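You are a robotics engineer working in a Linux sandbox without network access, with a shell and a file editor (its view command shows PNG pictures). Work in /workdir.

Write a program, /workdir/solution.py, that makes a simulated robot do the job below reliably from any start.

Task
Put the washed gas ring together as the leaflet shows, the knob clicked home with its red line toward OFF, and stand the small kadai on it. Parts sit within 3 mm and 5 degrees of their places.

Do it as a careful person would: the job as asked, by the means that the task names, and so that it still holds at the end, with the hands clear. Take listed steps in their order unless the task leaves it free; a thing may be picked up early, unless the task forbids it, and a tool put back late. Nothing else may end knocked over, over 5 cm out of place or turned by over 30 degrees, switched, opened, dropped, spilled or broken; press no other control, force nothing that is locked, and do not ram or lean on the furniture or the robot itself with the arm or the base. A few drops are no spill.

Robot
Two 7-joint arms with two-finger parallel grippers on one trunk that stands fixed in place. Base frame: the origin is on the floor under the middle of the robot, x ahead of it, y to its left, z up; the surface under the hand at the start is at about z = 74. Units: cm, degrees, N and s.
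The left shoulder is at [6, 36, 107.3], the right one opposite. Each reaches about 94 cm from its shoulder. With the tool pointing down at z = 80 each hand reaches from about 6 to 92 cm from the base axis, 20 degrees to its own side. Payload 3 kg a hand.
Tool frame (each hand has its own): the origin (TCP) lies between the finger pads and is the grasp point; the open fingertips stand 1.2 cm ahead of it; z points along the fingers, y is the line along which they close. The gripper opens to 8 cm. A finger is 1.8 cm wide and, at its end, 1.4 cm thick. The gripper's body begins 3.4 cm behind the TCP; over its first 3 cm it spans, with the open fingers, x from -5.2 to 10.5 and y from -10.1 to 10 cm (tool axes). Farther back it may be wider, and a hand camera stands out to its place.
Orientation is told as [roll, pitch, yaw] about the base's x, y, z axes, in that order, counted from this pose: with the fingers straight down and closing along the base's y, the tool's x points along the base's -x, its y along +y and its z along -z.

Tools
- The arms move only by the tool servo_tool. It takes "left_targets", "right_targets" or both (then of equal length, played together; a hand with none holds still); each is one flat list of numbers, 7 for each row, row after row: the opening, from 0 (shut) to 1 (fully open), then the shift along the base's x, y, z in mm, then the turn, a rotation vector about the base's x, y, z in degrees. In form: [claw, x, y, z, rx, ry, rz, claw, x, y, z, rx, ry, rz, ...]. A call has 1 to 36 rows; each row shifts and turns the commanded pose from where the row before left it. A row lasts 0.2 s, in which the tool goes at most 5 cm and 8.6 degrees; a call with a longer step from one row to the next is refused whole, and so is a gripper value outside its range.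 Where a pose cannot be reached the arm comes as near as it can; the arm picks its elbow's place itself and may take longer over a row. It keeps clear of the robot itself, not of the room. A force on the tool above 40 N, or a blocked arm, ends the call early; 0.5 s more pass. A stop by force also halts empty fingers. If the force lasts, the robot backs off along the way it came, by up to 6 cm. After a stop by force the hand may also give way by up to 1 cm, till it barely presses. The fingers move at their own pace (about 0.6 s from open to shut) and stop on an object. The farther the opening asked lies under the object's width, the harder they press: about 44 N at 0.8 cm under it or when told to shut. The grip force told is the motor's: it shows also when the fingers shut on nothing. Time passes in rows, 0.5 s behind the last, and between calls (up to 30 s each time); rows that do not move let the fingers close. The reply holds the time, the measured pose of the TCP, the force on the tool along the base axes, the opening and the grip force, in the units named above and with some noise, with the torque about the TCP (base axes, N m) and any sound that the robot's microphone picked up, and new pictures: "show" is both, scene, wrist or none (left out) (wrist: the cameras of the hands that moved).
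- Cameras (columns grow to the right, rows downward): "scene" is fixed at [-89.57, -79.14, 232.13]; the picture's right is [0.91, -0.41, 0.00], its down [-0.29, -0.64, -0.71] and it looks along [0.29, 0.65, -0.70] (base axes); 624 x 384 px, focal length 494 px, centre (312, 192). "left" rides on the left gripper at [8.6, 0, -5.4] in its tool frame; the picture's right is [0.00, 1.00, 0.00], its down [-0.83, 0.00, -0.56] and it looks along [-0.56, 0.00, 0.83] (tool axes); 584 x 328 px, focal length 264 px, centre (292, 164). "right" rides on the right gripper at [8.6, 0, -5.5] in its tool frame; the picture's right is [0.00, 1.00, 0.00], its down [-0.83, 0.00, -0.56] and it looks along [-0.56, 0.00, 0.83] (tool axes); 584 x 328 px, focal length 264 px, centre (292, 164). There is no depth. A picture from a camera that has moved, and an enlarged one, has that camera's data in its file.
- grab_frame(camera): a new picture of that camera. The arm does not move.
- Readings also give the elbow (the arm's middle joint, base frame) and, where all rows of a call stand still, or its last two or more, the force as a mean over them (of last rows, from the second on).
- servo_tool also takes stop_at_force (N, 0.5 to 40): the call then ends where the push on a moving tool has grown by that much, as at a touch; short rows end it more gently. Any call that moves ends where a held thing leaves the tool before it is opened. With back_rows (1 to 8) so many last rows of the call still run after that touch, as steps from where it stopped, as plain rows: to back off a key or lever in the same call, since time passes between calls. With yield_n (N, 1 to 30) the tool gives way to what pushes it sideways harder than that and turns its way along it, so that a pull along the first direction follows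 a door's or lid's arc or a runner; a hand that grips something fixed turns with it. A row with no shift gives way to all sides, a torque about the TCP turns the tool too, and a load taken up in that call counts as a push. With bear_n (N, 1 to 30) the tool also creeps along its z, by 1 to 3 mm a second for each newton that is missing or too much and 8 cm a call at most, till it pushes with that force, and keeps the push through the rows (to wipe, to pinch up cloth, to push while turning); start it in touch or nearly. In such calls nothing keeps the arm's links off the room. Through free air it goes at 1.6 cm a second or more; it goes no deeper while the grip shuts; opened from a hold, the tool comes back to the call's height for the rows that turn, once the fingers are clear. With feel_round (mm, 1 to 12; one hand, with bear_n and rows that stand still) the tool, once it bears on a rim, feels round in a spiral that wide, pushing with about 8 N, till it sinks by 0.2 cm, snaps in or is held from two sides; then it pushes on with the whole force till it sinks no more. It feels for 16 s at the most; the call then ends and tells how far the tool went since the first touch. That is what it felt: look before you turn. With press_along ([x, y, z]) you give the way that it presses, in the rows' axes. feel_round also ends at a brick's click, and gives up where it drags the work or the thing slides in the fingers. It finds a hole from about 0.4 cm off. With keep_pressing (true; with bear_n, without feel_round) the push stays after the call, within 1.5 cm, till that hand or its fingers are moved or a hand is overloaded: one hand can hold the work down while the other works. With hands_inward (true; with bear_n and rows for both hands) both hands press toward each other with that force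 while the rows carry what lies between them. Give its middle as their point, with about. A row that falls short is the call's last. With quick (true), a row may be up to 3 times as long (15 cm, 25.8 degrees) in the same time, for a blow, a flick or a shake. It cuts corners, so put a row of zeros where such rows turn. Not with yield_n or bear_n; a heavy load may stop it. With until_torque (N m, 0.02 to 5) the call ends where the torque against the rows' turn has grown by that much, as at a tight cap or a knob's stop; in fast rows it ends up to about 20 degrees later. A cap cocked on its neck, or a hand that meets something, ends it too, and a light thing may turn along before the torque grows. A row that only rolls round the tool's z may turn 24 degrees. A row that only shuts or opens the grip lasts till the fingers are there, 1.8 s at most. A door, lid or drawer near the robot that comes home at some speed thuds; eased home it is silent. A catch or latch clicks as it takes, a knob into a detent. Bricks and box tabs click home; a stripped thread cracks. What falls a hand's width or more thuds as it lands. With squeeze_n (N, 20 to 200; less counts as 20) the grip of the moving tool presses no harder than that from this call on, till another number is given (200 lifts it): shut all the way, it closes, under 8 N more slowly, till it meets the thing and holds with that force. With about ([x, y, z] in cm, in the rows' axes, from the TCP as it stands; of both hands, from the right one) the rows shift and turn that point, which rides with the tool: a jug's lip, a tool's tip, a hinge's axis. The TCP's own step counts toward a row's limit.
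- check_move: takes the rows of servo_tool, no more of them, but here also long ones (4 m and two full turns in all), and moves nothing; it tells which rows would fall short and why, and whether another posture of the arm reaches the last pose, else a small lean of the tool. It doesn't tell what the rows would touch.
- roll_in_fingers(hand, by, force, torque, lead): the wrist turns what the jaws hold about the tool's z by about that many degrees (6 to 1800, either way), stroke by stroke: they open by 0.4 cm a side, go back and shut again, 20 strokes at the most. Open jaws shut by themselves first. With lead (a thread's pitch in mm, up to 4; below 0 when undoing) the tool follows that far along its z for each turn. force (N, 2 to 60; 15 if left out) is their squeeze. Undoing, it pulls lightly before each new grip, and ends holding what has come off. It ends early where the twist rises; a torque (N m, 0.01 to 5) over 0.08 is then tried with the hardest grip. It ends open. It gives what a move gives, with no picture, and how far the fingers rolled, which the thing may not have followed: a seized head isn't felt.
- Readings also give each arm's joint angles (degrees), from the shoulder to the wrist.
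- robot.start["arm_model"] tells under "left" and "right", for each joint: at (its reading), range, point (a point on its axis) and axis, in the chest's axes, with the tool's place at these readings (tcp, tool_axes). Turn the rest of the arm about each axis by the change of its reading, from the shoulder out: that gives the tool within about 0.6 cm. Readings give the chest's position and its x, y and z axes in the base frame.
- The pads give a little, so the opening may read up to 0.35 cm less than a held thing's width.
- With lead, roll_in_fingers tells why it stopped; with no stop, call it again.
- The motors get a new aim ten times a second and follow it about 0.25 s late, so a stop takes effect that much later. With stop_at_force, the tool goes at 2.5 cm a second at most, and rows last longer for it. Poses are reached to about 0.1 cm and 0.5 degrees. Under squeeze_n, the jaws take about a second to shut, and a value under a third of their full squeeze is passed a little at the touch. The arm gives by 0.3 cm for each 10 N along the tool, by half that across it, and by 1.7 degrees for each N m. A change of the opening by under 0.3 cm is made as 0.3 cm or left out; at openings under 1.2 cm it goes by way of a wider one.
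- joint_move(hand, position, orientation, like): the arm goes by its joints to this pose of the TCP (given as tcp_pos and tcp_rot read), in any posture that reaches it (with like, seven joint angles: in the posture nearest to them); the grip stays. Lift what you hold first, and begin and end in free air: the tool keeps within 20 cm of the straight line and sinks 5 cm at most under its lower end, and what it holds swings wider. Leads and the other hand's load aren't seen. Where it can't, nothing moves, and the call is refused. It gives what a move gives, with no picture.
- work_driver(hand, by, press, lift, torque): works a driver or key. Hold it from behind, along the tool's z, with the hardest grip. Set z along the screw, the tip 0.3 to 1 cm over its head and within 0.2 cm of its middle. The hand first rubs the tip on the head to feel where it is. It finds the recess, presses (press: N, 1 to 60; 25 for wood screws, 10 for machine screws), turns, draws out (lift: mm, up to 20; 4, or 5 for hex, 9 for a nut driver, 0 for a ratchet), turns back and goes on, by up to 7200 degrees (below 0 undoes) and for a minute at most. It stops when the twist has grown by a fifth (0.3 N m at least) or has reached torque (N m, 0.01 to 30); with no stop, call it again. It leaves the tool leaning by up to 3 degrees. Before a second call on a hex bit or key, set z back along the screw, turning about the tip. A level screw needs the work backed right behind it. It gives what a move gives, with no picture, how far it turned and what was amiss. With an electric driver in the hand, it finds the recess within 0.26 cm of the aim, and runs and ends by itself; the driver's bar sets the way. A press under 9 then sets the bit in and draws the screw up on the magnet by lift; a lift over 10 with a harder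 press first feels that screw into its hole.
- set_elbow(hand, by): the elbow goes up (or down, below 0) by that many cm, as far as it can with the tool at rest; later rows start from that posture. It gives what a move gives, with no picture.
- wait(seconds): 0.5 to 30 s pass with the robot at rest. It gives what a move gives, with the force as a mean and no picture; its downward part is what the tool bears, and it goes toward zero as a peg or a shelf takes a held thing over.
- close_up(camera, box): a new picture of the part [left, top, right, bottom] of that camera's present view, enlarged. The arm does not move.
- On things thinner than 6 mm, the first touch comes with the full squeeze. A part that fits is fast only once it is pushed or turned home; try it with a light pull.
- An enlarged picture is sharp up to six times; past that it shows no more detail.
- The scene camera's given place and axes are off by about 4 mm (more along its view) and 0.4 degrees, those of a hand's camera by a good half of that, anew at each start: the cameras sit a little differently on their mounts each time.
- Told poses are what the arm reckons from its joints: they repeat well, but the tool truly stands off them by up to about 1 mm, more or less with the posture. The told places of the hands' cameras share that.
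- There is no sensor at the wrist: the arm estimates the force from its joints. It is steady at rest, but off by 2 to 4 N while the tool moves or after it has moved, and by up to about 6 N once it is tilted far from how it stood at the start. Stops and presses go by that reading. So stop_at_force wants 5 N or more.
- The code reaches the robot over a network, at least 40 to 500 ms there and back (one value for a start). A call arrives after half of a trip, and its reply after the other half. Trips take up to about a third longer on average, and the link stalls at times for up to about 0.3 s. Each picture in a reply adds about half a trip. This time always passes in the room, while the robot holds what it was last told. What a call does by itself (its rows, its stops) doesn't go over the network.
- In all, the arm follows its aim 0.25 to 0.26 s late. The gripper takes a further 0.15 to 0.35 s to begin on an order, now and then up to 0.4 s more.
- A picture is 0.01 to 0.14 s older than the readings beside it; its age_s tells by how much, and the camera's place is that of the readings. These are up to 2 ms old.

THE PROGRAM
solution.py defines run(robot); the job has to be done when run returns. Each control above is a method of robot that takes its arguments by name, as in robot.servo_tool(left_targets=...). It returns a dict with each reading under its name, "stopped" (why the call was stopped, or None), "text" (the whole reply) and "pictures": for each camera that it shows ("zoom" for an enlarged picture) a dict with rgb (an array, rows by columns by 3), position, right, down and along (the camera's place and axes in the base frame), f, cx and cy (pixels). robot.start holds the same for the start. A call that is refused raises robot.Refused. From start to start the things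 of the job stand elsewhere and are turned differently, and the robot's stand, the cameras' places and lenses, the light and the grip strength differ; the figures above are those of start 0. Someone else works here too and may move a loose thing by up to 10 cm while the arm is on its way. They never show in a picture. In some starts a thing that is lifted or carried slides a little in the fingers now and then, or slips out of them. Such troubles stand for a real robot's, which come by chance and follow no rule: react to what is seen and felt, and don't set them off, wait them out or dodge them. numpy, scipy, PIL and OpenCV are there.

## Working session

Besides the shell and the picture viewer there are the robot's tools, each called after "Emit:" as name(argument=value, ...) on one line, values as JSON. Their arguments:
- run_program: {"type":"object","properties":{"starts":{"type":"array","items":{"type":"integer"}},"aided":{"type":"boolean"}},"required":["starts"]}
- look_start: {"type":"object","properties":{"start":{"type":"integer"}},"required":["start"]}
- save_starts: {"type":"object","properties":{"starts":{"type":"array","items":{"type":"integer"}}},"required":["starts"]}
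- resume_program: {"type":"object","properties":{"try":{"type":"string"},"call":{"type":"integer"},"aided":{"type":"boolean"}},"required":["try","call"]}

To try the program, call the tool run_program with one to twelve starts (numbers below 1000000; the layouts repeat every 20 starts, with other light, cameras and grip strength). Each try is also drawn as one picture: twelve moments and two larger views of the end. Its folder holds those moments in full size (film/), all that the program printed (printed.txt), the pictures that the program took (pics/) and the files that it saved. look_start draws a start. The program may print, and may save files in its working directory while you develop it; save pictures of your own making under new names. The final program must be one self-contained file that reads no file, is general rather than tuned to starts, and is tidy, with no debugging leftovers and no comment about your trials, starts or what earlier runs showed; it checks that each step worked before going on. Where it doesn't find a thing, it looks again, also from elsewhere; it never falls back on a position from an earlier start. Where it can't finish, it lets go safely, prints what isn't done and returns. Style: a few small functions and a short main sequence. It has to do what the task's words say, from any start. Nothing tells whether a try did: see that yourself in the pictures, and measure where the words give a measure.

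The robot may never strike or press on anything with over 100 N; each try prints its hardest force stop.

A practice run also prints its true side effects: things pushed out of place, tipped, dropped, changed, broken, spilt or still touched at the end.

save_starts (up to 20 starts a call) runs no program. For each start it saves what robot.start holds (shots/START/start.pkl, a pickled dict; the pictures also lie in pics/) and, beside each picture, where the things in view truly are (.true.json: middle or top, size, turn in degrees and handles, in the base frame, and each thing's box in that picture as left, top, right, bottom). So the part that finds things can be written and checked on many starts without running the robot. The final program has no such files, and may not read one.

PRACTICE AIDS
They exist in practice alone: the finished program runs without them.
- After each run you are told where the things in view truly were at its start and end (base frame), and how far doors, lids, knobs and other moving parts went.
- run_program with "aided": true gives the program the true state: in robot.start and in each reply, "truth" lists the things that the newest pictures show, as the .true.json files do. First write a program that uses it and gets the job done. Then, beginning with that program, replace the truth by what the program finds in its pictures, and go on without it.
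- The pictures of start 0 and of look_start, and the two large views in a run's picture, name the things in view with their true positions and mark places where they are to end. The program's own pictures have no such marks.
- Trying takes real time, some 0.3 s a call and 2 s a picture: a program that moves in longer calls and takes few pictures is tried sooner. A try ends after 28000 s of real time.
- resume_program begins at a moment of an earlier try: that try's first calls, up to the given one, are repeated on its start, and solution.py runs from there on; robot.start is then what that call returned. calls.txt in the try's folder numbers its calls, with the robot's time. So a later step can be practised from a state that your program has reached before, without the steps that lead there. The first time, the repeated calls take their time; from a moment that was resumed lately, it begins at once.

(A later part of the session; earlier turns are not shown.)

```bash
cd /workdir && cat src/f_job.py; cat dev/ed.py dev/build.sh dev/inject.py dev/sum.sh
```

```text
# ---------------------------------------------------------------- choosing a grip

def clearance(place, opening, points):
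    """The least gap between the points and a hand that comes down to this place."""
    points = apply(inv(place), points)
    points = points[(points[:, 2] > -3) & (norm(points[:, :2], axis=1) < 14)]
    gaps = [np.maximum(side_gap(solid, points), solid[6] - points[:, 2]) for solid in np.array(BODY + fingers(opening))]
    return np.min(gaps, initial=2)


def strain(hand, place, opening, obstacles):
    """How awkward it is for the hand to work at this place."""
    tight = max(0, 1.2 - clearance(place, opening, obstacles))
    far = max(0, hand.stretch(place) - ARM_REACH + 12)
    twist = hand.twist(place)
    turned = (twist / 110) ** 6 + ((twist - 45 * hand.side) / 150) ** 2 + (tilt_of(place) / 25) ** 2
    return 15 * tight ** 3 + 0.05 * far ** 2 + turned


def ways_to_carry(hand, table, step):
    """Each way for this hand to take the part to its seat, easiest first: effort, grip and seat."""
    place, obstacles, ways = table.places[step.part], table.obstacles(step.part), []
    floor = grid(span(14, 1), span(14, 1)) + place[:3, 3]
    floor[:, 2] = table.level(floor) - 0.9
    seats = [table.places[table.stove] @ step.seat @ pose(yaw=turn) for turn in range(0, 360, step.part.period or 30)]
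    for grip, shallower in product(step.grips, (0, 0.3)):
        grip = grip @ pose(z=shallower)
        pick = place @ grip
        if min(clearance(pick, step.opening, obstacles), clearance(pick, step.opening, floor) - 0.8) < 0:
            continue
        effort = strain(hand, pick, step.opening, np.vstack([obstacles, floor])) + 40 * shallower
        effort += norm(hand.figures(pick) - hand.figures(hand.pose)) ** 0.5 / 10
        for seat in seats:
            turn = abs(hand.figures(seat @ grip)[5] - hand.figures(pick)[5])
            ways.append((effort + turn / 100 + strain(hand, seat @ grip, step.opening, obstacles), grip, seat))
    return sorted(ways, key=lambda way: way[0])


def choose_grip(hands, table, step):
    """The hand, its pose on the part, and the part's pose on its seat; the other hand is parked."""
    ways = {hand: ways_to_carry(hand, table, step) for hand in hands}
    ranking = sorted(hands, key=lambda hand: min((way[0] for way in ways[hand]), default=0))
    for hand, other in (ranking, ranking[::-1]):
        other.park()
        for _, grip, seat in ways[hand][:15]:
            pick, put = table.places[step.part] @ grip, seat @ grip
            if hand.can_reach([pick @ pose(z=step.hover), pick, raised(pick, 12), put @ pose(*step.peek), put]):
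                return hand, grip, seat
    raise Setback(f"no hand reaches both the {step.part.name} and its place")


# ---------------------------------------------------------------- fitting one part

def approach(hands, table, step):
    """Brings a hand over the part, following it if it is moved; gives the hand, its grip and the seat."""
    for _ in range(6):
        hand, grip, seat = choose_grip(hands, table, step)
        hand.opening, before = step.opening, table.places[step.part]
        hand.travel(before @ grip @ pose(z=step.hover), table.top() + 4)
        change = inv(before) @ table.find_again(hand, hand.look(), step.part)
        if norm(change[:3, 3]) < 0.5 and abs(yaw_of(change)) < 5 and tilt_of(change) < 5:
            return hand, grip, seat
    raise Setback(f"the {step.part.name} is not seen steadily")


def grasp(hand, step, way_back):
    """Shuts the fingers on the part; way_back is the hand's pose for putting it down again."""
    hand.open_to(0)
    if abs(hand.width - step.width) > 0.3:
        raise Setback(f"the fingers did not close on the {step.part.name}")
    hand.way_back = way_back


def pick_up(hand, table, step, grip):
    """Takes the part; gives its pose in the hand."""
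    place = table.places[step.part]
    hand.move(place @ grip @ pose(z=3.5))
    if not table.refine(hand, hand.look(), step.part) or distance(table.places[step.part], place) > 0.4:
        raise Setback(f"the {step.part.name} has been moved")
    if not hand.feel(table.places[step.part] @ grip, 0.25, short=0.4):
        table.bumps.append(apply(hand.pose, [(0, side * (step.opening / 2 + 0.7), -1.2) for side in (-1, 1)]))
        raise Setback(f"something is in the way at the {step.part.name}")
    grasp(hand, step, hand.pose)
    if tilt_of(place) < 3 and place[2, 3] < TABLE_Z + 1:
        table.vacated.append(upright(place))
    hand.move(raised(hand.pose, 2), pace=0.5)
    return table.find_in_hand(hand, hand.look(), step.part, inv(grip))


def line_up(hand, table, step, seat, held):
    """Brings the part over its seat by sight; gives the hand's pose for seating it, and its pose in the hand."""
    for _ in range(3):
        hanging = hand.pose[2, 3] - step.part.lowest(hand.pose @ held)
        hand.travel(seat @ inv(held) @ pose(*step.peek), table.top(step.part) + 2 + hanging)
        picture = hand.look()
        held = table.find_in_hand(hand, picture, step.part, held)
        seat, expected = table.find_seat(hand, picture, step, seat), seat
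        if distance(seat, expected) < 1:
            break
    hand.move(raised(seat @ inv(held), 3.2))
    held = table.find_in_hand(hand, hand.look(), step.part, held)
    return seat @ inv(held), held


def press_home(hand, limit):
    """Pushes down by little steps till there is a click; says whether there was one."""
    at_rest = hand.force[2]
    for _ in range(20):
        clicked = hand.play([[0, 0, 0, -1.2, 0, 0, 0]]).get("heard")
        if clicked or hand.force[2] - at_rest > limit:
            break
    hand.move(raised(hand.pose, max(0, hand.force[2] - at_rest) / STIFFNESS))
    return bool(clicked)


def set_down(hand, step, target):
    """Lowers the part onto its seat; says whether it went home."""
    if step.press:
        return all(hand.feel(raised(target, z), 0.2, short=0.4) for z in (2, 1, 0.3)) and press_home(hand, step.press)
    return all(hand.feel(raised(target, z), 0.2, short=0.35) for z in (2, 1, -0.05))


def is_seated(hand, table, step):
    place = table.find_again(hand, hand.look(), step.part)
    error = inv(table.seat(step, place)) @ place
    centred = norm(error[:2, 3]) < (0.5 if step.press else 0.22)      # what has clicked sits on its spindle
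    return centred and -0.4 < error[2, 3] < 0.28 and tilt_of(error) < 3.5 and abs(yaw_of(error)) < 4.5


def fit_part(hands, table, step):
    """One try at taking the part to its seat; says whether it sits right."""
    hand, grip, seat = approach(hands, table, step)
    held = pick_up(hand, table, step, grip)
    for _ in range(3):
        target, held = line_up(hand, table, step, seat, held)
        if set_down(hand, step, target):
            break
        hand.move(raised(hand.pose, 3))
    else:
        raise Setback(f"the {step.part.name} does not go onto its seat")
    table.places[step.part] = upright(hand.pose @ held)
    hand.let_go(step.opening, step.hover)
    return is_seated(hand, table, step)


def free_hands(hands, table, step):
    """Puts down what a hand still holds and takes the hands clear."""
    for hand in sorted(hands, key=lambda hand: hand.way_back is not None):
        if hand.way_back is not None:
            hand.travel(raised(hand.way_back, 3), hand.way_back[2, 3] + table.top(step.part) - TABLE_Z + 2)
            hand.feel(hand.way_back, 0.2)
        if hand.pose[2, 3] < 102:
            hand.let_go(max(step.opening, hand.width + 1), 8)
            hand.park()


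# ---------------------------------------------------------------- righting a part that has fallen over

def free_place(hand, table, step, grip):
    """The easiest pose for the hand to stand the part where one stood before."""
    obstacles = table.obstacles(step.part)
    return min((place @ pose(yaw=yaw) @ grip for place in table.vacated for yaw in range(0, 360, 15)),
               key=lambda place: strain(hand, place, step.opening, obstacles))


def hand_over(giver, taker, table, step, held):
    """Passes the part from one hand to the other, face to face, which turns it over."""
    giver.travel(pose(48, 0, 100, roll=-90 * giver.side) @ pose(yaw=45), 100)
    held = table.find_in_hand(giver, giver.look(), step.part, held)
    grip = pose(z=step.grips[0][2, 3])
    target = giver.pose @ held @ grip @ pose(yaw=yaw_of(inv(held)) + 90)
    taker.opening = step.opening
    for back in (14, 3):
        taker.move(target @ pose(z=back))
    if not taker.feel(target, 0.25, short=0.4):
        raise Setback("the hands did not meet")
    grasp(taker, step, free_place(taker, table, step, grip))
    giver.let_go(giver.width + 1.5, 10)
    giver.park()


def set_upright(hands, table, step):
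    """Stands a part that lies upside down or on its edge on its foot."""
    part, place = step.part, table.places[step.part]
    upside_down = tilt_of(place) > 130
    turn = pose(roll=180) @ pose(z=0.95) if upside_down else pose(pitch=75)
    grips = [pose(z=part.waist, yaw=yaw) @ turn for yaw in range(0, 360, 10)]
    taking = Step(part, inv(table.places[table.stove]) @ place, grips, 2 * part.radius - 0.1, 2 * part.radius + 1.4)
    hand, grip, _ = approach(hands, table, taking)
    held = pick_up(hand, table, taking, grip)
    if upside_down:
        giver, hand = sorted(hands, key=lambda other: other is not hand)
        hand_over(giver, hand, table, step, held)
    else:
        hand.way_back = free_place(hand, table, taking, pose(z=2, pitch=45))
    table.places[part] = min(table.vacated, key=lambda place: distance(place, hand.way_back))
    free_hands(hands, table, step)


# ---------------------------------------------------------------- the job

def do_step(hands, table, step):
    """Fits one part, looking for it anew after each setback; says whether it sits right."""
    for _ in range(10):
        try:
            if not table.first_pictures:
                table.survey(hands)
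            if step.part not in table.places:
                free_hands(hands, table, step)
                track_down(hands, table, step.part)
            if step.part not in table.places or table.stove not in table.places:
                return False
            if tilt_of(table.places[step.part]) > 50:
                set_upright(hands, table, step)
            if fit_part(hands, table, step):
                table.mark_fitted(step)
                return True
        except (Setback, hands[0].robot.Refused) as setback:
            print(setback)
            table.places.pop(step.part, None)
    return False


def run(robot):
    hands, table, to_do = [Hand(robot, "left"), Hand(robot, "right")], Table(), list(STEPS)
    while to_do and do_step(hands, table, to_do[0]):
        to_do.pop(0)
    try:
        if to_do:
            print("Not done:", ", ".join(step.part.name for step in to_do))
            free_hands(hands, table, to_do[0])
        for hand in hands:
            hand.park()
    except (Setback, robot.Refused) as setback:
        print(setback)
def sub(f,a,b,n=1):
    s=open(f).read(); assert s.count(a)>=1,(f,a); 
    if n==1: assert s.count(a)==1,(f,a,s.count(a))
    open(f,'w').write(s.replace(a,b))
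def between(f,a,b,new):
    s=open(f).read(); i=s.index(a); j=s.index(b,i) if b else len(s); open(f,'w').write(s[:i]+new+s[j:])
A,B,C,D,E,F=['/workdir/src/'+x for x in 'a_geometry.py b_things.py c_vision.py d_hands.py e_table.py f_job.py'.split()]
H='/workdir/dev/hooks.py'
L='/workdir/src/ee_lost.py'
cd /workdir; cat src/*.py > solution.py
if [ "$1" != final ]; then echo "SAVE=${1:-0}" >> solution.py; cat dev/hooks.py >> solution.py; fi
if [ -n "$2" ]; then echo "PSMALL,PLARGE,SEED=$2" >> solution.py; cat dev/inject.py >> solution.py; fi
python3 -c "
import numpy as np
exec(open('solution.py').read())
print('ok',len(open('solution.py').read().splitlines()))"

# ---- dev: let parts fall during the carry (PLAN: probability per small part / per large part)
_INJ={'rng':None,'arm':None,'done':set()}
_line_up0=line_up
def line_up(hand,table,step,seat,held):
    rng=_INJ['rng']; small=step.part.underside is not None
    if step.part.name not in _INJ['done'] and rng.random()<(PSMALL if small else PLARGE):
        _INJ['done'].add(step.part.name)
        height=table.top(step.part)+2+hand.pose[2,3]-step.part.lowest(hand.pose@held); target=seat@inv(held)@pose(*step.peek)
        hand.move(raised(hand.pose,height-hand.pose[2,3]))
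        if target[2,3]<height: target=raised(target,height-target[2,3])
        change=hand.figures(target)-hand.figures(hand.pose)
        time=np.linspace(0,1,3+int(max(norm(change[:3])/3,abs(change[3:]).sum()/5.4)))
        rows=hand.rows(hand.pose,target,[*(time*time*(3-2*time)),1,1,1]); cut=int(rng.uniform(.12,.6)*len(rows))
        for r in rows[cut:]: r[0]=step.opening/8
        hand.way_back=None; hand.play(rows[:cut+4]); hand.opening=step.opening
        raise Setback('INJECTED DROP '+step.part.name)
    _INJ['done'].add(step.part.name)
    return _line_up0(hand,table,step,seat,held)
_run1=_run
def _run(robot):
    _INJ['rng']=np.random.default_rng(int(robot.start['pictures']['scene']['rgb'].sum())%100000+SEED); _run1(robot)
# summary of runs: sum.sh 014 [pattern]
for d in /workdir/runs/$1_*; do echo "== $(basename $d)"; grep -E "${2:-SETBACK|NOT SEATED|NOT FOUND|Traceback|Error|Not done|END|MISSING|limit|thud|SEATED kadai}" $d/printed.txt | cut -c1-${3:-150}; done
```

```bash
cd /workdir && cat dev/hooks.py; ls runs | tail -12; cat dev/lib2.py | head -60
```

```text
# ================= dev hooks
import pickle, time as _time, traceback
from PIL import Image
_KEY={'single':STOVE,'drip':DRIP_TRAY,'base':BASE,'flame':FLAME_RING,'burner top':TOP,'pot rest':POT_REST,'ring knob':KNOB,'kadai':KADAI}
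_S={'truth':{},'raw':{},'ex':[],'n':0,'t':0,'log':[],'calls':0}
def _truth(r):
    for t in r.get('truth') or []:
        for k,s in _KEY.items():
            if k in t['name']:
                _S['raw'][s.name]=dict(t,when=_S['t']); c=t['centre']; z=t['foot_top_z'][0]; y=t['yaw']+90
                _S['truth'][s.name]=({STOVE:pose(c[0],c[1],80,yaw=y)@pose(-9.8,-4.2),POT_REST:pose(c[0],c[1],z,yaw=y+45),KNOB:pose(c[0],c[1],z,yaw=y+90)}.get(s,pose(c[0],c[1],z,yaw=y)),t['tilt'])
class _Robot:
    def __init__(s,r): s._r=r; s.start=r.start; s.Refused=r.Refused; _truth(r.start)
    def __getattr__(s,n):
        def f(**k):
            r=getattr(s._r,n)(**k); _truth(r); _S['t']=r.get('t',_S['t']); _S['calls']+=1
            if n=='servo_tool': _S['at']=r[('left' if 'left_targets' in k else 'right')+'_tcp_pos']
            if r.get('stopped') or r.get('heard'): _p('   !',n,(r.get('stopped') or '')[:90],r.get('heard'))
            if n=='check_move' and 'every row' not in r['text']: _p('   check',r['text'][:150])
            return r
        return f
def _p(*a): print('%6.1f #%d'%(_S['t'],_S['calls']),*a)
def _f(T): return '[%.2f %.2f %.2f | %.1f %.1f %.1f]'%(*T[:3,3],*Rotation.from_matrix(T[:3,:3]).as_euler('xyz',degrees=True))
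def _err(s,T):
    if s.name not in _S['truth']: return ''
    U,tilt=_S['truth'][s.name]
    return ' err %s yaw %.1f truetilt %s'%((T[:3,3]-U[:3,3]).round(2),wrap(yaw_of(T)-yaw_of(U),s.period) if s.period else 0,tilt)
def _wrap(owner,name,after):
    g=globals(); fn=getattr(owner,name) if owner else g[name]
    def w(*a,**k):
        r=fn(*a,**k); after(r,*a,**k); return r
    setattr(owner,name,w) if owner else g.__setitem__(name,w)
def _draw(p,sets,tag):
    im=(255*(p.rgb/255)**.7).astype(np.uint8)
    for pts,col in sets:
        for u,v in p.pixels(pts):
            if abs(u)<5000 and abs(v)<5000: cv2.circle(im,(int(round(u)),int(round(v))),1,col,-1)
    _S['n']+=1; Image.fromarray(im).save('o%03d_%s.jpg'%(_S['n'],tag.replace(' ','_')),quality=88); return 'o%03d'%_S['n']
_wrap(None,'best_of',lambda r,x:_S.__setitem__('score',r[0]))
_wrap(None,'measure',lambda r,*a,**k:_S.__setitem__('score',r[0]))
_wrap(Hand,'close_up',lambda r,*a:_S.__setitem__('zoom',r))
def _sharp(r,table,hand,picture,shape,guess,slack,pivot=None):
    z=_S['zoom']; oth=table.others(shape); e=z.visible(shape.face(r,z.eye).sharp,shape,r,oth); oth=oth+z.fingers
    n=_draw(z,[(apply(r,e[:,0]),(255,0,255))],shape.name)
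    _p('   see',hand.name[0],n,shape.name,'score %.2f vis %.2f'%(_S['score'],len(e)/len(shape.sharp)),_f(r),_err(shape,r))
    if SAVE: _S['log'].append(dict(name=shape.name,place=r,others=oth,truth=_S['truth'].get(shape.name),sharp=shape.sharp,hand=hand.pose,opening=hand.opening,zoom=dict(rgb=z.rgb.astype(np.uint8),f=z.f,cx=z.centre[0]+.5,cy=z.centre[1]+.5),full=dict(rgb=picture.rgb.astype(np.uint8),f=picture.f,cx=picture.centre[0]+.5,cy=picture.centre[1]+.5),camera=z.camera))
_wrap(Table,'sharpen',_sharp)
_wrap(Table,'refine',lambda r,t,h,p,s,*a:r or _p('   NOT FOUND',s.name,'%.2f'%_S['score'],_draw(p,[(apply(t.places[s],s.edges[:,0]),(255,0,255))],'lost '+s.name)))
_wrap(Table,'find_in_hand',lambda r,t,h,p,s,held:(norm(r[:3,3]-held[:3,3])>.12 or norm(r[:3,:3]-held[:3,:3])>.04) and _p('   held',_f(r),'was',_f(held),'w',h.width))
_wrap(Table,'survey',lambda r,t,hands:[_p('survey',s.name,_f(t.places[s])+_err(s,t.places[s]) if s in t.places else 'MISSING '+(_f(_S['truth'][s.name][0])+str(_S['truth'][s.name][1]) if s.name in _S['truth'] else '')) for s in [t.stove,*SEARCH_ORDER]])
_wrap(Table,'search',lambda r,t,p,s,m,reach:reach<20 and _p('      search',s.name,'%.2f'%r[0],r[1] is not None and _f(r[1])))
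_wrap(None,'find_trays',lambda r,v:_p('trays',[(_f(a),round(x*2,1),round(y*2,1)) for a,x,y in r]))
_wrap(None,'choose_grip',lambda r,hands,t,step,*a:_p('grip',step.part.name,r[0].name,_f(t.places[step.part]@r[1]),'seat',_f(r[2]),'clear %.1f'%clearance(t.places[step.part]@r[1],step.opening,t.obstacles(step.part))))
_wrap(Hand,'feel',lambda r,h,T,*a,**k:(not r or norm(h.pose[:3,3]-T[:3,3])>.15) and _p('   feel off',(h.pose[:3,3]-T[:3,3]).round(2),'F',h.force))
_wrap(Hand,'open_to',lambda r,h,o:o<8 and _p('   open',o,'w',h.width,'F',h.force))
_wrap(None,'is_seated',lambda r,h,t,step:_p('SEATED' if r else 'NOT SEATED',step.part.name,_f(inv(t.seat(step,t.places[step.part]))@t.places[step.part]),_true_err(step)))
def _true_err(step):
    if step.part.name not in _S['truth']: return ''
    E=inv(_S['truth']['stove'][0]@step.seat)@_S['truth'][step.part.name][0]
    return 'TRUE %s yaw %.0f tilt %s'%(E[:3,3].round(2),wrap(yaw_of(E),step.part.period) if step.part.period else 0,_S['truth'][step.part.name][1])
def _pk(p): return dict(rgb=p.rgb.astype(np.uint8),f=p.f,cx=p.centre[0]+.5,cy=p.centre[1]+.5,camera=p.camera,fingers=p.fingers)
def _raw(s):
    t=_S['raw'].get(s.name); return 'true %s tilt %s age %.0f'%(t['centre'],t['tilt'],_S['t']-t['when']) if t else ''
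_wrap(None,'likely_spots',lambda r,t,ps,part:(_p('spots',part.name,[x[:3,3].round(1).tolist() for x in r],_raw(part)),_S.__setitem__('table',t)))
def _ex(r,pictures,enlarged,t,part,spot):
    others=t.others(part)
    n=[_draw(z,[(apply(r[1],e[:,0]),(255,0,255))],'ex '+part.name) for z,e in views_of(enlarged,part,r[1],others)][:1] if r[1] is not None else ''
    _p('EXAMINE',part.name,n,'score %.2f'%r[0],r[1] is not None and (apply(r[1],(0,0,part.waist)).round(1),'tilt %.0f'%tilt_of(r[1])),_raw(part))
    t=_S['table']
    _S['ex'].append(dict(name=part.name,pictures=[_pk(p) for p in pictures],enlarged=[_pk(p) for p in enlarged],spot=spot,others=others,truth=_S['raw'].get(part.name),t=_S['t'],result=r,stove=(t.places[t.stove],t.stove.sharp,t.stove.points),trays=t.trays))
    pickle.dump(_S['ex'],open('ex.pkl','wb'))
_wrap(None,'sight_lying',_ex)
_wrap(None,'hand_over',lambda r,g,t,tb,step,h:_p('HANDED OVER',step.part.name))
_wrap(None,'set_upright',lambda r,hs,t,step:_p('SET UPRIGHT',step.part.name,_raw(step.part)))
_play=Hand.play
def _pl(h,rows,**k):
    r=_play(h,rows,**k)
    if len(rows)==1: _p('   row',h.pose[:3,3].round(2),h.force,h.width)
    return r
Hand.play=_pl
_sb=Setback.__init__
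def _sbi(s,*a): _sb(s,*a); _p('SETBACK',*a,_S.get('at'))
Setback.__init__=_sbi
_run=run
def run(robot):
    t0=_time.process_time()
    try: _run(_Robot(robot))
    except Exception: traceback.print_exc(file=__import__('sys').stdout)
    if SAVE: pickle.dump(_S['log'],open('log.pkl','wb'))
    _p('END cpu %.0f'%(_time.process_time()-t0)); print(' '*1500)
021_start16
021_start17
021_start18
021_start19
021_start5
021_start8
022_start21
023_start21
024_start22
024_start24
024_start25
024_start26
import sys,glob,json,pickle,time
from PIL import Image
exec(''.join(open(f).read() for f in sorted(glob.glob('/workdir/src/*.py'))))
NAMES={s.name:s for s in [STOVE,*SEARCH_ORDER]}
def overlay(p,sets,scale=2,gamma=.7):
    im=cv2.resize((255*(p.rgb/255)**gamma).astype(np.uint8),None,fx=scale,fy=scale,interpolation=cv2.INTER_CUBIC)
    for pts,col in sets:
        for u,v in (p.pixels(pts)+.5)*scale-.5:
            if abs(u)<5000 and abs(v)<5000: cv2.circle(im,(int(round(u)),int(round(v))),1,col,-1)
    return im
def F(T): return '[%.2f %.2f %.2f | %.2f %.2f %.2f]'%(*T[:3,3],*Rotation.from_matrix(T[:3,:3]).as_euler('xyz',degrees=True))
def load(f):
    f=f.replace('.png','')
    c={k:(np.array(v) if isinstance(v,list) else v) for k,v in json.load(open(f+'.json')).items()}
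    c['rgb']=np.array(Image.open(f+'.png').convert('RGB')); return c
def told(d):
    M=np.eye(4); M[:3]=np.column_stack([d['right'],d['down'],d['along'],d['position']]); return M
```

```bash
cd /workdir && for d in runs/024_*; do echo "== $d"; cut -c1-170 $d/printed.txt | grep -vE "^\s+(refine|sharpen|search)" | tail -45; done | head -220
```

```text
== runs/024_start22
 299.6 #173    see l o036 burner top score 0.57 vis 0.72 [56.48 -15.18 74.44 | 0.0 0.0 0.8]  err [-0.02  0.02  0.04] yaw 0.0 truetilt 0
 306.5 #175    open 0 w 5.76 F [-0.7  0.  -0.8]
 308.7 #178    see l o037 burner top score 0.52 vis 0.60 [56.49 -15.11 76.36 | -0.0 -1.2 0.8]  err [ 0.09 -0.01 -0.04] yaw 0.0 truetilt 0
 314.5 #180    ! servo_tool  thud
 314.5 #180 SETBACK INJECTED DROP burner top [66.96, 11.97, 92.1]
INJECTED DROP burner top
 333.2 #189 spots burner top [[65.2, -0.4, 76.1], [64.2, 2.2, 77.1], [64.0, 11.2, 82.7], [62.7, 6.6, 81.7]] true [65.5, -0.4, 75.3] tilt 5 age 0
 360.3 #199 EXAMINE burner top ['o038'] score 0.64 (array([65.5, -0.3, 75.5]), 'tilt 4') true [65.5, -0.4, 75.3] tilt 5 age 0
 372.8 #201 SETBACK no hand reaches both the burner top and its place [34.08, -55.99, 109.96]
no hand reaches both the burner top and its place
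 380.0 #205 spots burner top [[65.0, -0.4, 76.1], [64.1, 11.2, 82.7], [64.3, 1.8, 77.1], [62.8, 6.2, 81.7]] true [65.5, -0.4, 75.3] tilt 5 age 0
 407.1 #215 EXAMINE burner top ['o041'] score 0.67 (array([65.5, -0.3, 75.5]), 'tilt 2') true [65.5, -0.4, 75.3] tilt 5 age 0
 419.6 #217 SETBACK no hand reaches both the burner top and its place [34.02, -56.0, 109.94]
no hand reaches both the burner top and its place
 426.7 #221 spots burner top [[65.6, -0.1, 75.3], [64.2, 2.2, 77.1], [64.0, 11.2, 82.7], [62.7, 6.6, 81.7]] true [65.5, -0.4, 75.3] tilt 5 age 0
 453.8 #231 EXAMINE burner top ['o044'] score 0.66 (array([65.5, -0.4, 75.4]), 'tilt 5') true [65.5, -0.4, 75.3] tilt 5 age 0
 465.9 #233 SETBACK no hand reaches both the burner top and its place [34.04, -55.98, 110.06]
no hand reaches both the burner top and its place
 473.1 #237 spots burner top [[65.7, -0.1, 75.3], [64.4, 1.9, 77.1], [64.0, 11.2, 82.7], [62.6, 6.3, 81.7]] true [65.5, -0.4, 75.3] tilt 5 age 0
 501.5 #247 EXAMINE burner top ['o047'] score 0.64 (array([65.5, -0.4, 75.4]), 'tilt 4') true [65.5, -0.4, 75.3] tilt 5 age 0
 513.3 #249 SETBACK no hand reaches both the burner top and its place [34.02, -56.02, 109.97]
no hand reaches both the burner top and its place
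 520.4 #253 spots burner top [[65.5, -0.2, 75.3], [64.2, 1.9, 77.1], [64.1, 11.2, 82.7], [62.7, 6.3, 81.7]] true [65.5, -0.4, 75.3] tilt 5 age 0
 547.9 #263 EXAMINE burner top ['o050'] score 0.64 (array([65.5, -0.4, 75.4]), 'tilt 4') true [65.5, -0.4, 75.3] tilt 5 age 0
 560.3 #265 SETBACK no hand reaches both the burner top and its place [34.04, -55.98, 109.96]
no hand reaches both the burner top and its place
 567.5 #269 spots burner top [[65.0, -0.5, 76.1], [64.2, 2.0, 77.1], [64.1, 11.2, 82.7], [62.7, 6.4, 81.7]] true [65.5, -0.4, 75.3] tilt 5 age 0
 594.9 #279 EXAMINE burner top ['o053'] score 0.65 (array([65.5, -0.4, 75.4]), 'tilt 4') true [65.5, -0.4, 75.3] tilt 5 age 0
 607.2 #281 SETBACK no hand reaches both the burner top and its place [34.0, -55.95, 109.92]
no hand reaches both the burner top and its place
 614.3 #285 spots burner top [[65.6, -0.1, 75.3], [64.4, 2.1, 77.1], [63.9, 11.3, 82.7], [80.7, -15.4, 76.7]] true [65.5, -0.4, 75.3] tilt 5 age 0
 641.4 #295 EXAMINE burner top ['o056'] score 0.65 (array([65.5, -0.4, 75.4]), 'tilt 4') true [65.5, -0.4, 75.3] tilt 5 age 0
 653.7 #297 SETBACK no hand reaches both the burner top and its place [34.0, -55.96, 109.95]
no hand reaches both the burner top and its place
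 660.8 #301 spots burner top [[65.5, -0.1, 75.3], [64.0, 11.2, 82.7], [64.2, 2.2, 77.1], [62.4, 6.6, 81.7]] true [65.5, -0.4, 75.3] tilt 5 age 0
 688.3 #311 EXAMINE burner top ['o059'] score 0.66 (array([65.5, -0.4, 75.4]), 'tilt 3') true [65.5, -0.4, 75.3] tilt 5 age 0
 700.6 #313 SETBACK no hand reaches both the burner top and its place [34.02, -55.93, 109.96]
no hand reaches both the burner top and its place
 707.7 #317 spots burner top [[65.6, -0.1, 75.3], [63.8, 11.3, 82.7], [64.4, 2.0, 77.1], [80.7, -15.4, 76.7]] true [65.5, -0.4, 75.3] tilt 5 age 0
 735.0 #327 EXAMINE burner top ['o062'] score 0.66 (array([65.5, -0.3, 75.4]), 'tilt 3') true [65.5, -0.4, 75.3] tilt 5 age 0
 747.3 #329 SETBACK no hand reaches both the burner top and its place [33.94, -55.96, 110.0]
no hand reaches both the burner top and its place
Not done: burner top, pot rest, knob, kadai
 747.3 #329 END cpu 157
                                                                                                                                                                          
== runs/024_start24
 589.0 #362    check right hand would fall short: row 3, 4, 5, 6, 7, 8, 9, 10, 11, 12, 13, 14, 15 (row 3: the arm would meet the robot's body; short by 8.2 cm and 14.0 de
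 589.0 #363    check right hand would fall short: row 2, 3, 4, 5, 6, 7, 8, 9, 10, 11, 12, 13, 14, 15 (row 2: the arm would meet the robot's body; short by 3.0 cm and 15.0
 589.0 #364    check right hand would fall short: row 2, 3, 4, 5, 6, 7, 8, 9, 10, 11, 12, 13, 14, 15 (row 2: the arm would meet the robot's body; short by 3.7 cm and 23.0
 589.0 #365    check right hand would fall short: row 3, 4, 5, 6, 7, 8, 9, 10, 11, 12, 13, 14, 15 (row 3: the arm would meet the robot's body; short by 9.8 cm and 17.0 de
 589.0 #366    check right hand would fall short: row 2, 3, 4, 5, 6, 7, 8, 9, 10, 11, 12, 13, 14, 15 (row 2: the arm would meet the robot's body; short by 2.3 cm and 8.0 
 589.0 #367 grip knob left [33.09 -34.44 75.90 | 0.0 -0.0 -105.0] seat [37.41 3.86 80.29 | 0.0 -0.0 98.1] clear 1.7
 599.8 #371    see l o065 knob score 0.58 vis 0.72 [33.09 -34.45 73.94 | 0.0 -0.0 -82.2]  err [-0.01  0.05 -0.06] yaw -0.2 truetilt 0
 601.8 #374    see l o066 knob score 0.58 vis 0.72 [33.09 -34.45 73.95 | 0.0 -0.0 -81.4]  err [-0.01  0.05 -0.05] yaw 0.6 truetilt 0
 607.3 #376    open 0 w 2.76 F [-1.9 -0.7  1.4]
 609.3 #379    see l o067 knob score 0.45 vis 0.56 [33.13 -34.47 76.04 | -0.9 -1.1 -81.4]  err [ 0.03  0.03 -0.06] yaw 0.6 truetilt 0
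 609.3 #379    held [-0.04 0.01 -1.83 | -0.8 -1.0 22.7] was [0.00 0.00 -1.95 | 0.0 0.0 22.5] w 2.76
 614.8 #381    ! servo_tool  thud
 614.8 #381 SETBACK INJECTED DROP knob [34.46, -22.49, 89.9]
INJECTED DROP knob
 616.2 #382    open 5.16 w 5.16 F [-2.  -1.   0.7]
 634.3 #390 spots knob [[34.0, -26.4, 74.6], [42.0, 25.6, 76.2], [55.6, 0.5, 76.2], [49.6, 25.0, 76.2]] true [34.1, -26.5, 75.6] tilt 0 age 0
 652.2 #395 SETBACK the right hand did not arrive: out of reach [30.62, -29.2, 89.91]
the right hand did not arrive: out of reach
 667.9 #404 spots knob [[34.0, -26.5, 74.6], [56.1, 0.3, 76.2], [41.9, 25.6, 76.2], [54.3, 1.7, 76.2]] true [34.1, -26.5, 75.6] tilt 0 age 0
 685.4 #409 SETBACK the right hand did not arrive: out of reach [30.69, -29.13, 90.05]
the right hand did not arrive: out of reach
 701.1 #418 spots knob [[34.0, -26.5, 74.6], [56.2, 0.2, 76.2], [41.8, 25.6, 76.2], [54.5, 1.4, 76.2]] true [34.1, -26.5, 75.6] tilt 0 age 0
 718.6 #423 SETBACK the right hand did not arrive: out of reach [30.6, -28.97, 89.95]
the right hand did not arrive: out of reach
 734.4 #432 spots knob [[34.0, -26.5, 74.6], [42.1, 25.5, 76.2], [56.1, 0.2, 76.2], [54.4, 1.4, 76.2]] true [34.1, -26.5, 75.6] tilt 0 age 0
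 751.4 #437 SETBACK the right hand did not arrive: out of reach [30.56, -28.87, 89.97]
the right hand did not arrive: out of reach
 767.2 #446 spots knob [[34.0, -26.5, 74.6], [56.0, 0.3, 76.2], [41.8, 25.6, 76.2], [48.2, 24.7, 76.2]] true [34.1, -26.5, 75.6] tilt 0 age 0
 784.1 #451 SETBACK the right hand did not arrive: out of reach [30.54, -28.92, 89.98]
the right hand did not arrive: out of reach
 799.8 #460 spots knob [[34.0, -26.5, 74.6], [55.6, 0.6, 76.2], [42.3, 25.5, 76.2], [49.3, 24.9, 76.2]] true [34.1, -26.5, 75.6] tilt 0 age 0
 816.3 #465 SETBACK the right hand did not arrive: out of reach [30.57, -29.18, 90.0]
the right hand did not arrive: out of reach
 832.0 #474 spots knob [[34.0, -26.5, 74.6], [42.1, 25.6, 76.2], [55.9, 0.3, 76.2], [48.2, 24.7, 76.2]] true [34.1, -26.5, 75.6] tilt 0 age 0
 849.2 #479 SETBACK the right hand did not arrive: out of reach [30.52, -29.03, 90.0]
the right hand did not arrive: out of reach
 865.0 #488 spots knob [[34.1, -26.5, 74.6], [55.9, 0.3, 76.2], [42.1, 25.5, 76.2], [48.2, 24.6, 76.2]] true [34.1, -26.5, 75.6] tilt 0 age 0
 881.8 #493 SETBACK the right hand did not arrive: out of reach [30.53, -28.93, 89.96]
the right hand did not arrive: out of reach
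 897.6 #502 spots knob [[34.1, -26.5, 74.6], [55.9, 0.4, 76.2], [41.9, 25.6, 76.2], [48.3, 24.7, 76.2]] true [34.1, -26.5, 75.6] tilt 0 age 0
 914.8 #507 SETBACK the right hand did not arrive: out of reach [30.55, -28.96, 90.09]
the right hand did not arrive: out of reach
Not done: knob, kadai
 923.8 #512 END cpu 132
                                                                                                                                                                          
== runs/024_start25
 979.3 #508    open 0 w 2.76 F [1.6 0.6 0.4]
 981.4 #511    see l o096 knob score 0.59 vis 0.55 [39.83 -12.96 76.40 | -1.1 0.5 26.3]  err [ 0.03  0.04 -0.  ] yaw 0.3 truetilt 0
 985.6 #513    ! servo_tool  thud
 985.6 #513 SETBACK INJECTED DROP knob [37.32, 0.27, 89.9]
INJECTED DROP knob
 986.8 #514    open 5.15 w 5.15 F [1.4 1.1 1.6]
1003.3 #522 spots knob [[38.5, -9.3, 74.6], [42.2, 19.2, 82.2], [50.4, 19.7, 82.2], [66.3, -0.8, 76.2]] true [38.9, -9.4, 75.6] tilt 0 age 0
1026.6 #532 EXAMINE knob ['o097'] score 0.66 (array([38.9, -9.4, 74.5]), 'tilt 0') true [38.9, -9.4, 75.6] tilt 0 age 0
1026.6 #533 grip knob right [38.90 -9.36 76.20 | -0.4 -0.1 16.5] seat [33.45 20.71 80.30 | 0.0 0.0 92.6] clear 1.4
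1036.8 #537    see r o100 knob score 0.61 vis 0.72 [38.88 -9.38 74.34 | 0.0 -0.0 38.8]  err [-0.02  0.02 -0.06] yaw -0.2 truetilt 0
1038.8 #540    see r o101 knob score 0.57 vis 0.72 [38.89 -9.37 74.36 | 0.0 -0.0 38.9]  err [-0.01  0.03 -0.04] yaw -0.1 truetilt 0
1044.5 #542    open 0 w 2.76 F [-1.8 -0.6 -0.4]
1046.5 #545    see r o102 knob score 0.60 vis 0.56 [38.93 -9.39 76.30 | -0.4 0.3 39.0]  err [ 0.03  0.01 -0.1 ] yaw 0.0 truetilt 0
1052.1 #549    see r o103 knob score 0.53 vis 0.55 [33.57 20.61 88.25 | -0.4 -0.1 92.7]  err [-0.03  0.01 -0.05] yaw 0.7 truetilt 0
1052.1 #550    see r o104 stove score 0.54 vis 0.41 [33.14 23.70 79.99 | -0.0 0.0 3.1]  err [-0.11 -0.06 -0.01] yaw 1.1 truetilt 0
1054.6 #554    see r o105 knob score 0.57 vis 0.54 [33.35 20.42 83.51 | -0.4 -0.2 93.4]  err [-0.05  0.02  0.01] yaw 0.4 truetilt 1
1061.2 #558    row [33.31 20.46 82.3 ] [-1.   0.4  0. ] 2.76
1062.0 #559    row [33.32 20.47 82.3 ] [-0.9  0.6  3. ] 2.76
1062.8 #560    row [33.33 20.48 82.29] [-1.9  0.2  4.9] 2.76
1063.6 #561    row [33.34 20.48 82.27] [-2.2 -0.7  7. ] 2.76
1064.5 #562    row [33.34 20.48 82.26] [-3.4 -2.9 11.6] 2.76
1065.3 #563    row [33.34 20.48 82.26] [-4.  -3.9 13.7] 2.76
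1066.1 #564    row [33.34 20.48 82.25] [-4.5 -4.8 16.1] 2.76
1066.9 #565    ! servo_tool  snap
1066.9 #565    row [33.35 20.4  82.15] [-4.5 -8.3 18.6] 2.76
1070.0 #567    open 4.2 w 4.15 F [-0.7  0.8  0.1]
1073.4 #571    see r o106 knob score 0.55 vis 0.73 [33.31 20.44 80.27 | 0.0 -0.0 92.5]  err [ 0.01  0.04 -0.03] yaw 0.5 truetilt 0
1073.4 #571 SEATED knob [0.04 0.00 -0.02 | 0.0 -0.0 -0.6] TRUE [-0.06  0.07  0.  ] yaw 0 tilt 0
1073.4 #572 grip kadai right [46.64 -2.50 77.90 | -19.0 0.0 99.8] seat [45.49 28.58 85.99 | -0.0 0.0 3.1] clear 2.0
1077.3 #574    NOT FOUND kadai 0.15 o107
1077.3 #574       search kadai 0.63 [57.18 -4.62 74.39 | -0.0 0.0 3.2]
1077.3 #575    see r o108 kadai score 0.63 vis 0.63 [57.25 -4.54 74.27 | -0.0 -0.0 3.2]  err [ 0.05  0.06 -0.13] yaw 2.2 truetilt 0
1077.3 #576 grip kadai right [49.66 -6.49 77.77 | -19.0 0.0 104.4] seat [45.49 28.58 85.99 | -0.0 0.0 3.1] clear 2.0
1080.3 #579    see r o109 kadai score 0.66 vis 0.79 [57.15 -4.60 74.37 | -0.0 0.0 0.8]  err [-0.05 -0.   -0.03] yaw -0.2 truetilt 0
1083.2 #582    see r o110 kadai score 0.62 vis 0.50 [57.20 -4.60 74.38 | -0.0 -0.0 1.3]  err [ 0.    0.   -0.02] yaw 0.3 truetilt 0
1088.9 #584    open 0 w 0.29 F [-0.6 -0.4  0. ]
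1090.9 #587    see r o111 kadai score 0.70 vis 0.26 [57.22 -4.62 76.42 | 0.1 -0.4 1.2]  err [ 0.02 -0.02  0.12] yaw 0.2 truetilt 0
1097.2 #591    see r o112 kadai score 0.77 vis 0.25 [42.63 31.92 91.71 | -0.1 -0.1 3.1]  err [-0.07  0.02  0.01] yaw 0.1 truetilt 0
1097.2 #592    see r o113 stove score 0.51 vis 0.29 [33.21 23.74 79.98 | -0.0 0.0 2.5]  err [-0.04 -0.02 -0.02] yaw 0.5 truetilt 0
1099.6 #595    see r o114 kadai score 0.78 vis 0.26 [45.68 28.64 89.20 | 0.1 0.1 3.0]  err [-0.02  0.04  0.1 ] yaw -0.0 truetilt 0
1107.2 #599    open 2.8 w 2.79 F [ 0.9  0.4 -0.7]
1111.0 #603    see r o115 kadai score 0.61 vis 0.79 [45.55 28.42 86.04 | 0.0 0.0 3.0]  err [-0.05  0.02  0.04] yaw 1.0 truetilt 0
1111.0 #603 SEATED kadai [-0.06 -0.07 0.05 | 0.0 0.0 0.5] TRUE [-0.09 -0.    0.  ] yaw 0 tilt 0
1118.8 #604 END cpu 163
                                                                                                                                                                          
== runs/024_start26
 284.9 #145    see r o028 flame ring score 0.70 vis 0.78 [34.49 -14.21 74.30 | -0.0 -0.0 -0.5]  err [-0.01 -0.01 -0.1 ] yaw 0.0 truetilt 0
 291.8 #147    open 0 w 5.74 F [-0.9 -0.4  1.2]
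 294.1 #150    see r o029 flame ring score 0.70 vis 0.71 [34.47 -14.23 76.33 | -0.2 0.0 -0.8]  err [-0.03 -0.03 -0.07] yaw 0.0 truetilt 0
 299.9 #152    ! servo_tool  thud
 299.9 #152 SETBACK INJECTED DROP flame ring [45.62, 8.06, 91.47]
INJECTED DROP flame ring
 319.7 #161 spots flame ring [[41.0, -1.7, 74.7], [41.0, -4.4, 75.0], [41.6, 1.4, 80.6], [62.2, -5.3, 75.0]] true [41.2, -2.1, 75.6] tilt 159 age 0
 345.0 #171 EXAMINE flame ring ['o030'] score 0.56 (array([41.2, -2.1, 75.6]), 'tilt 159') true [41.2, -2.1, 75.6] tilt 159 age 0
 358.4 #173 SETBACK no hand reaches both the flame ring and its place [33.99, -56.0, 110.04]
no hand reaches both the flame ring and its place
 365.6 #177 spots flame ring [[41.1, -2.1, 74.6], [40.8, -4.2, 75.0], [41.7, 1.6, 80.6], [44.0, -2.4, 76.8]] true [41.2, -2.1, 75.6] tilt 159 age 0
 391.1 #187 EXAMINE flame ring ['o033'] score 0.55 (array([41.2, -2.1, 75.6]), 'tilt 159') true [41.2, -2.1, 75.6] tilt 159 age 0
 404.4 #189 SETBACK no hand reaches both the flame ring and its place [34.01, -55.95, 109.96]
no hand reaches both the flame ring and its place
 411.7 #193 spots flame ring [[41.0, -1.8, 74.6], [40.9, -4.3, 75.0], [41.8, 1.5, 80.6], [44.1, -2.3, 76.8]] true [41.2, -2.1, 75.6] tilt 159 age 0
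 437.1 #203 EXAMINE flame ring ['o036'] score 0.55 (array([41.1, -2.1, 75.6]), 'tilt 159') true [41.2, -2.1, 75.6] tilt 159 age 0
 450.2 #205 SETBACK no hand reaches both the flame ring and its place [33.98, -55.97, 110.0]
no hand reaches both the flame ring and its place
 457.5 #209 spots flame ring [[41.1, -2.0, 74.6], [40.8, -4.3, 75.0], [41.9, 1.5, 80.6], [62.2, -5.1, 75.0]] true [41.2, -2.1, 75.6] tilt 159 age 0
 483.2 #219 EXAMINE flame ring ['o039'] score 0.55 (array([41.1, -2.1, 75.6]), 'tilt 159') true [41.2, -2.1, 75.6] tilt 159 age 0
 496.4 #221 SETBACK no hand reaches both the flame ring and its place [34.02, -55.96, 110.04]
no hand reaches both the flame ring and its place
 503.8 #225 spots flame ring [[41.1, -1.9, 74.6], [40.6, -4.0, 75.0], [41.8, 1.5, 80.6], [44.1, -2.3, 76.8]] true [41.2, -2.1, 75.6] tilt 159 age 0
 530.2 #235 EXAMINE flame ring ['o042'] score 0.56 (array([41.2, -2.1, 75.6]), 'tilt 159') true [41.2, -2.1, 75.6] tilt 159 age 0
 543.6 #237 SETBACK no hand reaches both the flame ring and its place [33.94, -56.02, 109.94]
no hand reaches both the flame ring and its place
 550.9 #241 spots flame ring [[41.0, -1.8, 74.6], [41.0, -4.3, 75.0], [41.6, 1.5, 80.6], [62.1, -5.3, 75.0]] true [41.2, -2.1, 75.6] tilt 159 age 0
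 576.4 #251 EXAMINE flame ring ['o045'] score 0.56 (array([41.2, -2.1, 75.6]), 'tilt 159') true [41.2, -2.1, 75.6] tilt 159 age 0
 589.7 #253 SETBACK no hand reaches both the flame ring and its place [34.04, -55.92, 110.0]
no hand reaches both the flame ring and its place
 597.0 #257 spots flame ring [[41.1, -2.0, 74.6], [40.9, -4.4, 75.0], [41.8, 1.5, 80.6], [44.1, -2.3, 76.8]] true [41.2, -2.1, 75.6] tilt 159 age 0
 623.0 #267 EXAMINE flame ring ['o048'] score 0.56 (array([41.1, -2.1, 75.6]), 'tilt 159') true [41.2, -2.1, 75.6] tilt 159 age 0
 636.0 #269 SETBACK no hand reaches both the flame ring and its place [34.0, -56.06, 110.06]
no hand reaches both the flame ring and its place
 643.2 #273 spots flame ring [[41.0, -1.8, 74.6], [40.9, -4.3, 75.0], [41.8, 1.5, 80.6], [62.3, -5.2, 75.0]] true [41.2, -2.1, 75.6] tilt 159 age 0
 668.0 #283 EXAMINE flame ring ['o051'] score 0.56 (array([41.1, -2.1, 75.6]), 'tilt 159') true [41.2, -2.1, 75.6] tilt 159 age 0
 681.3 #285 SETBACK no hand reaches both the flame ring and its place [33.99, -56.05, 110.0]
no hand reaches both the flame ring and its place
 688.6 #289 spots flame ring [[41.0, -1.8, 74.6], [40.8, -4.0, 75.0], [41.7, 1.5, 80.6], [55.1, -6.8, 75.0]] true [41.2, -2.1, 75.6] tilt 159 age 0
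 714.0 #299 EXAMINE flame ring ['o054'] score 0.56 (array([41.2, -2.1, 75.6]), 'tilt 159') true [41.2, -2.1, 75.6] tilt 159 age 0
 727.5 #301 SETBACK no hand reaches both the flame ring and its place [33.99, -55.95, 110.03]
no hand reaches both the flame ring and its place
Not done: flame ring, burner top, pot rest, knob, kadai
 727.5 #301 END cpu 128
                                                                                                                                                                          
```

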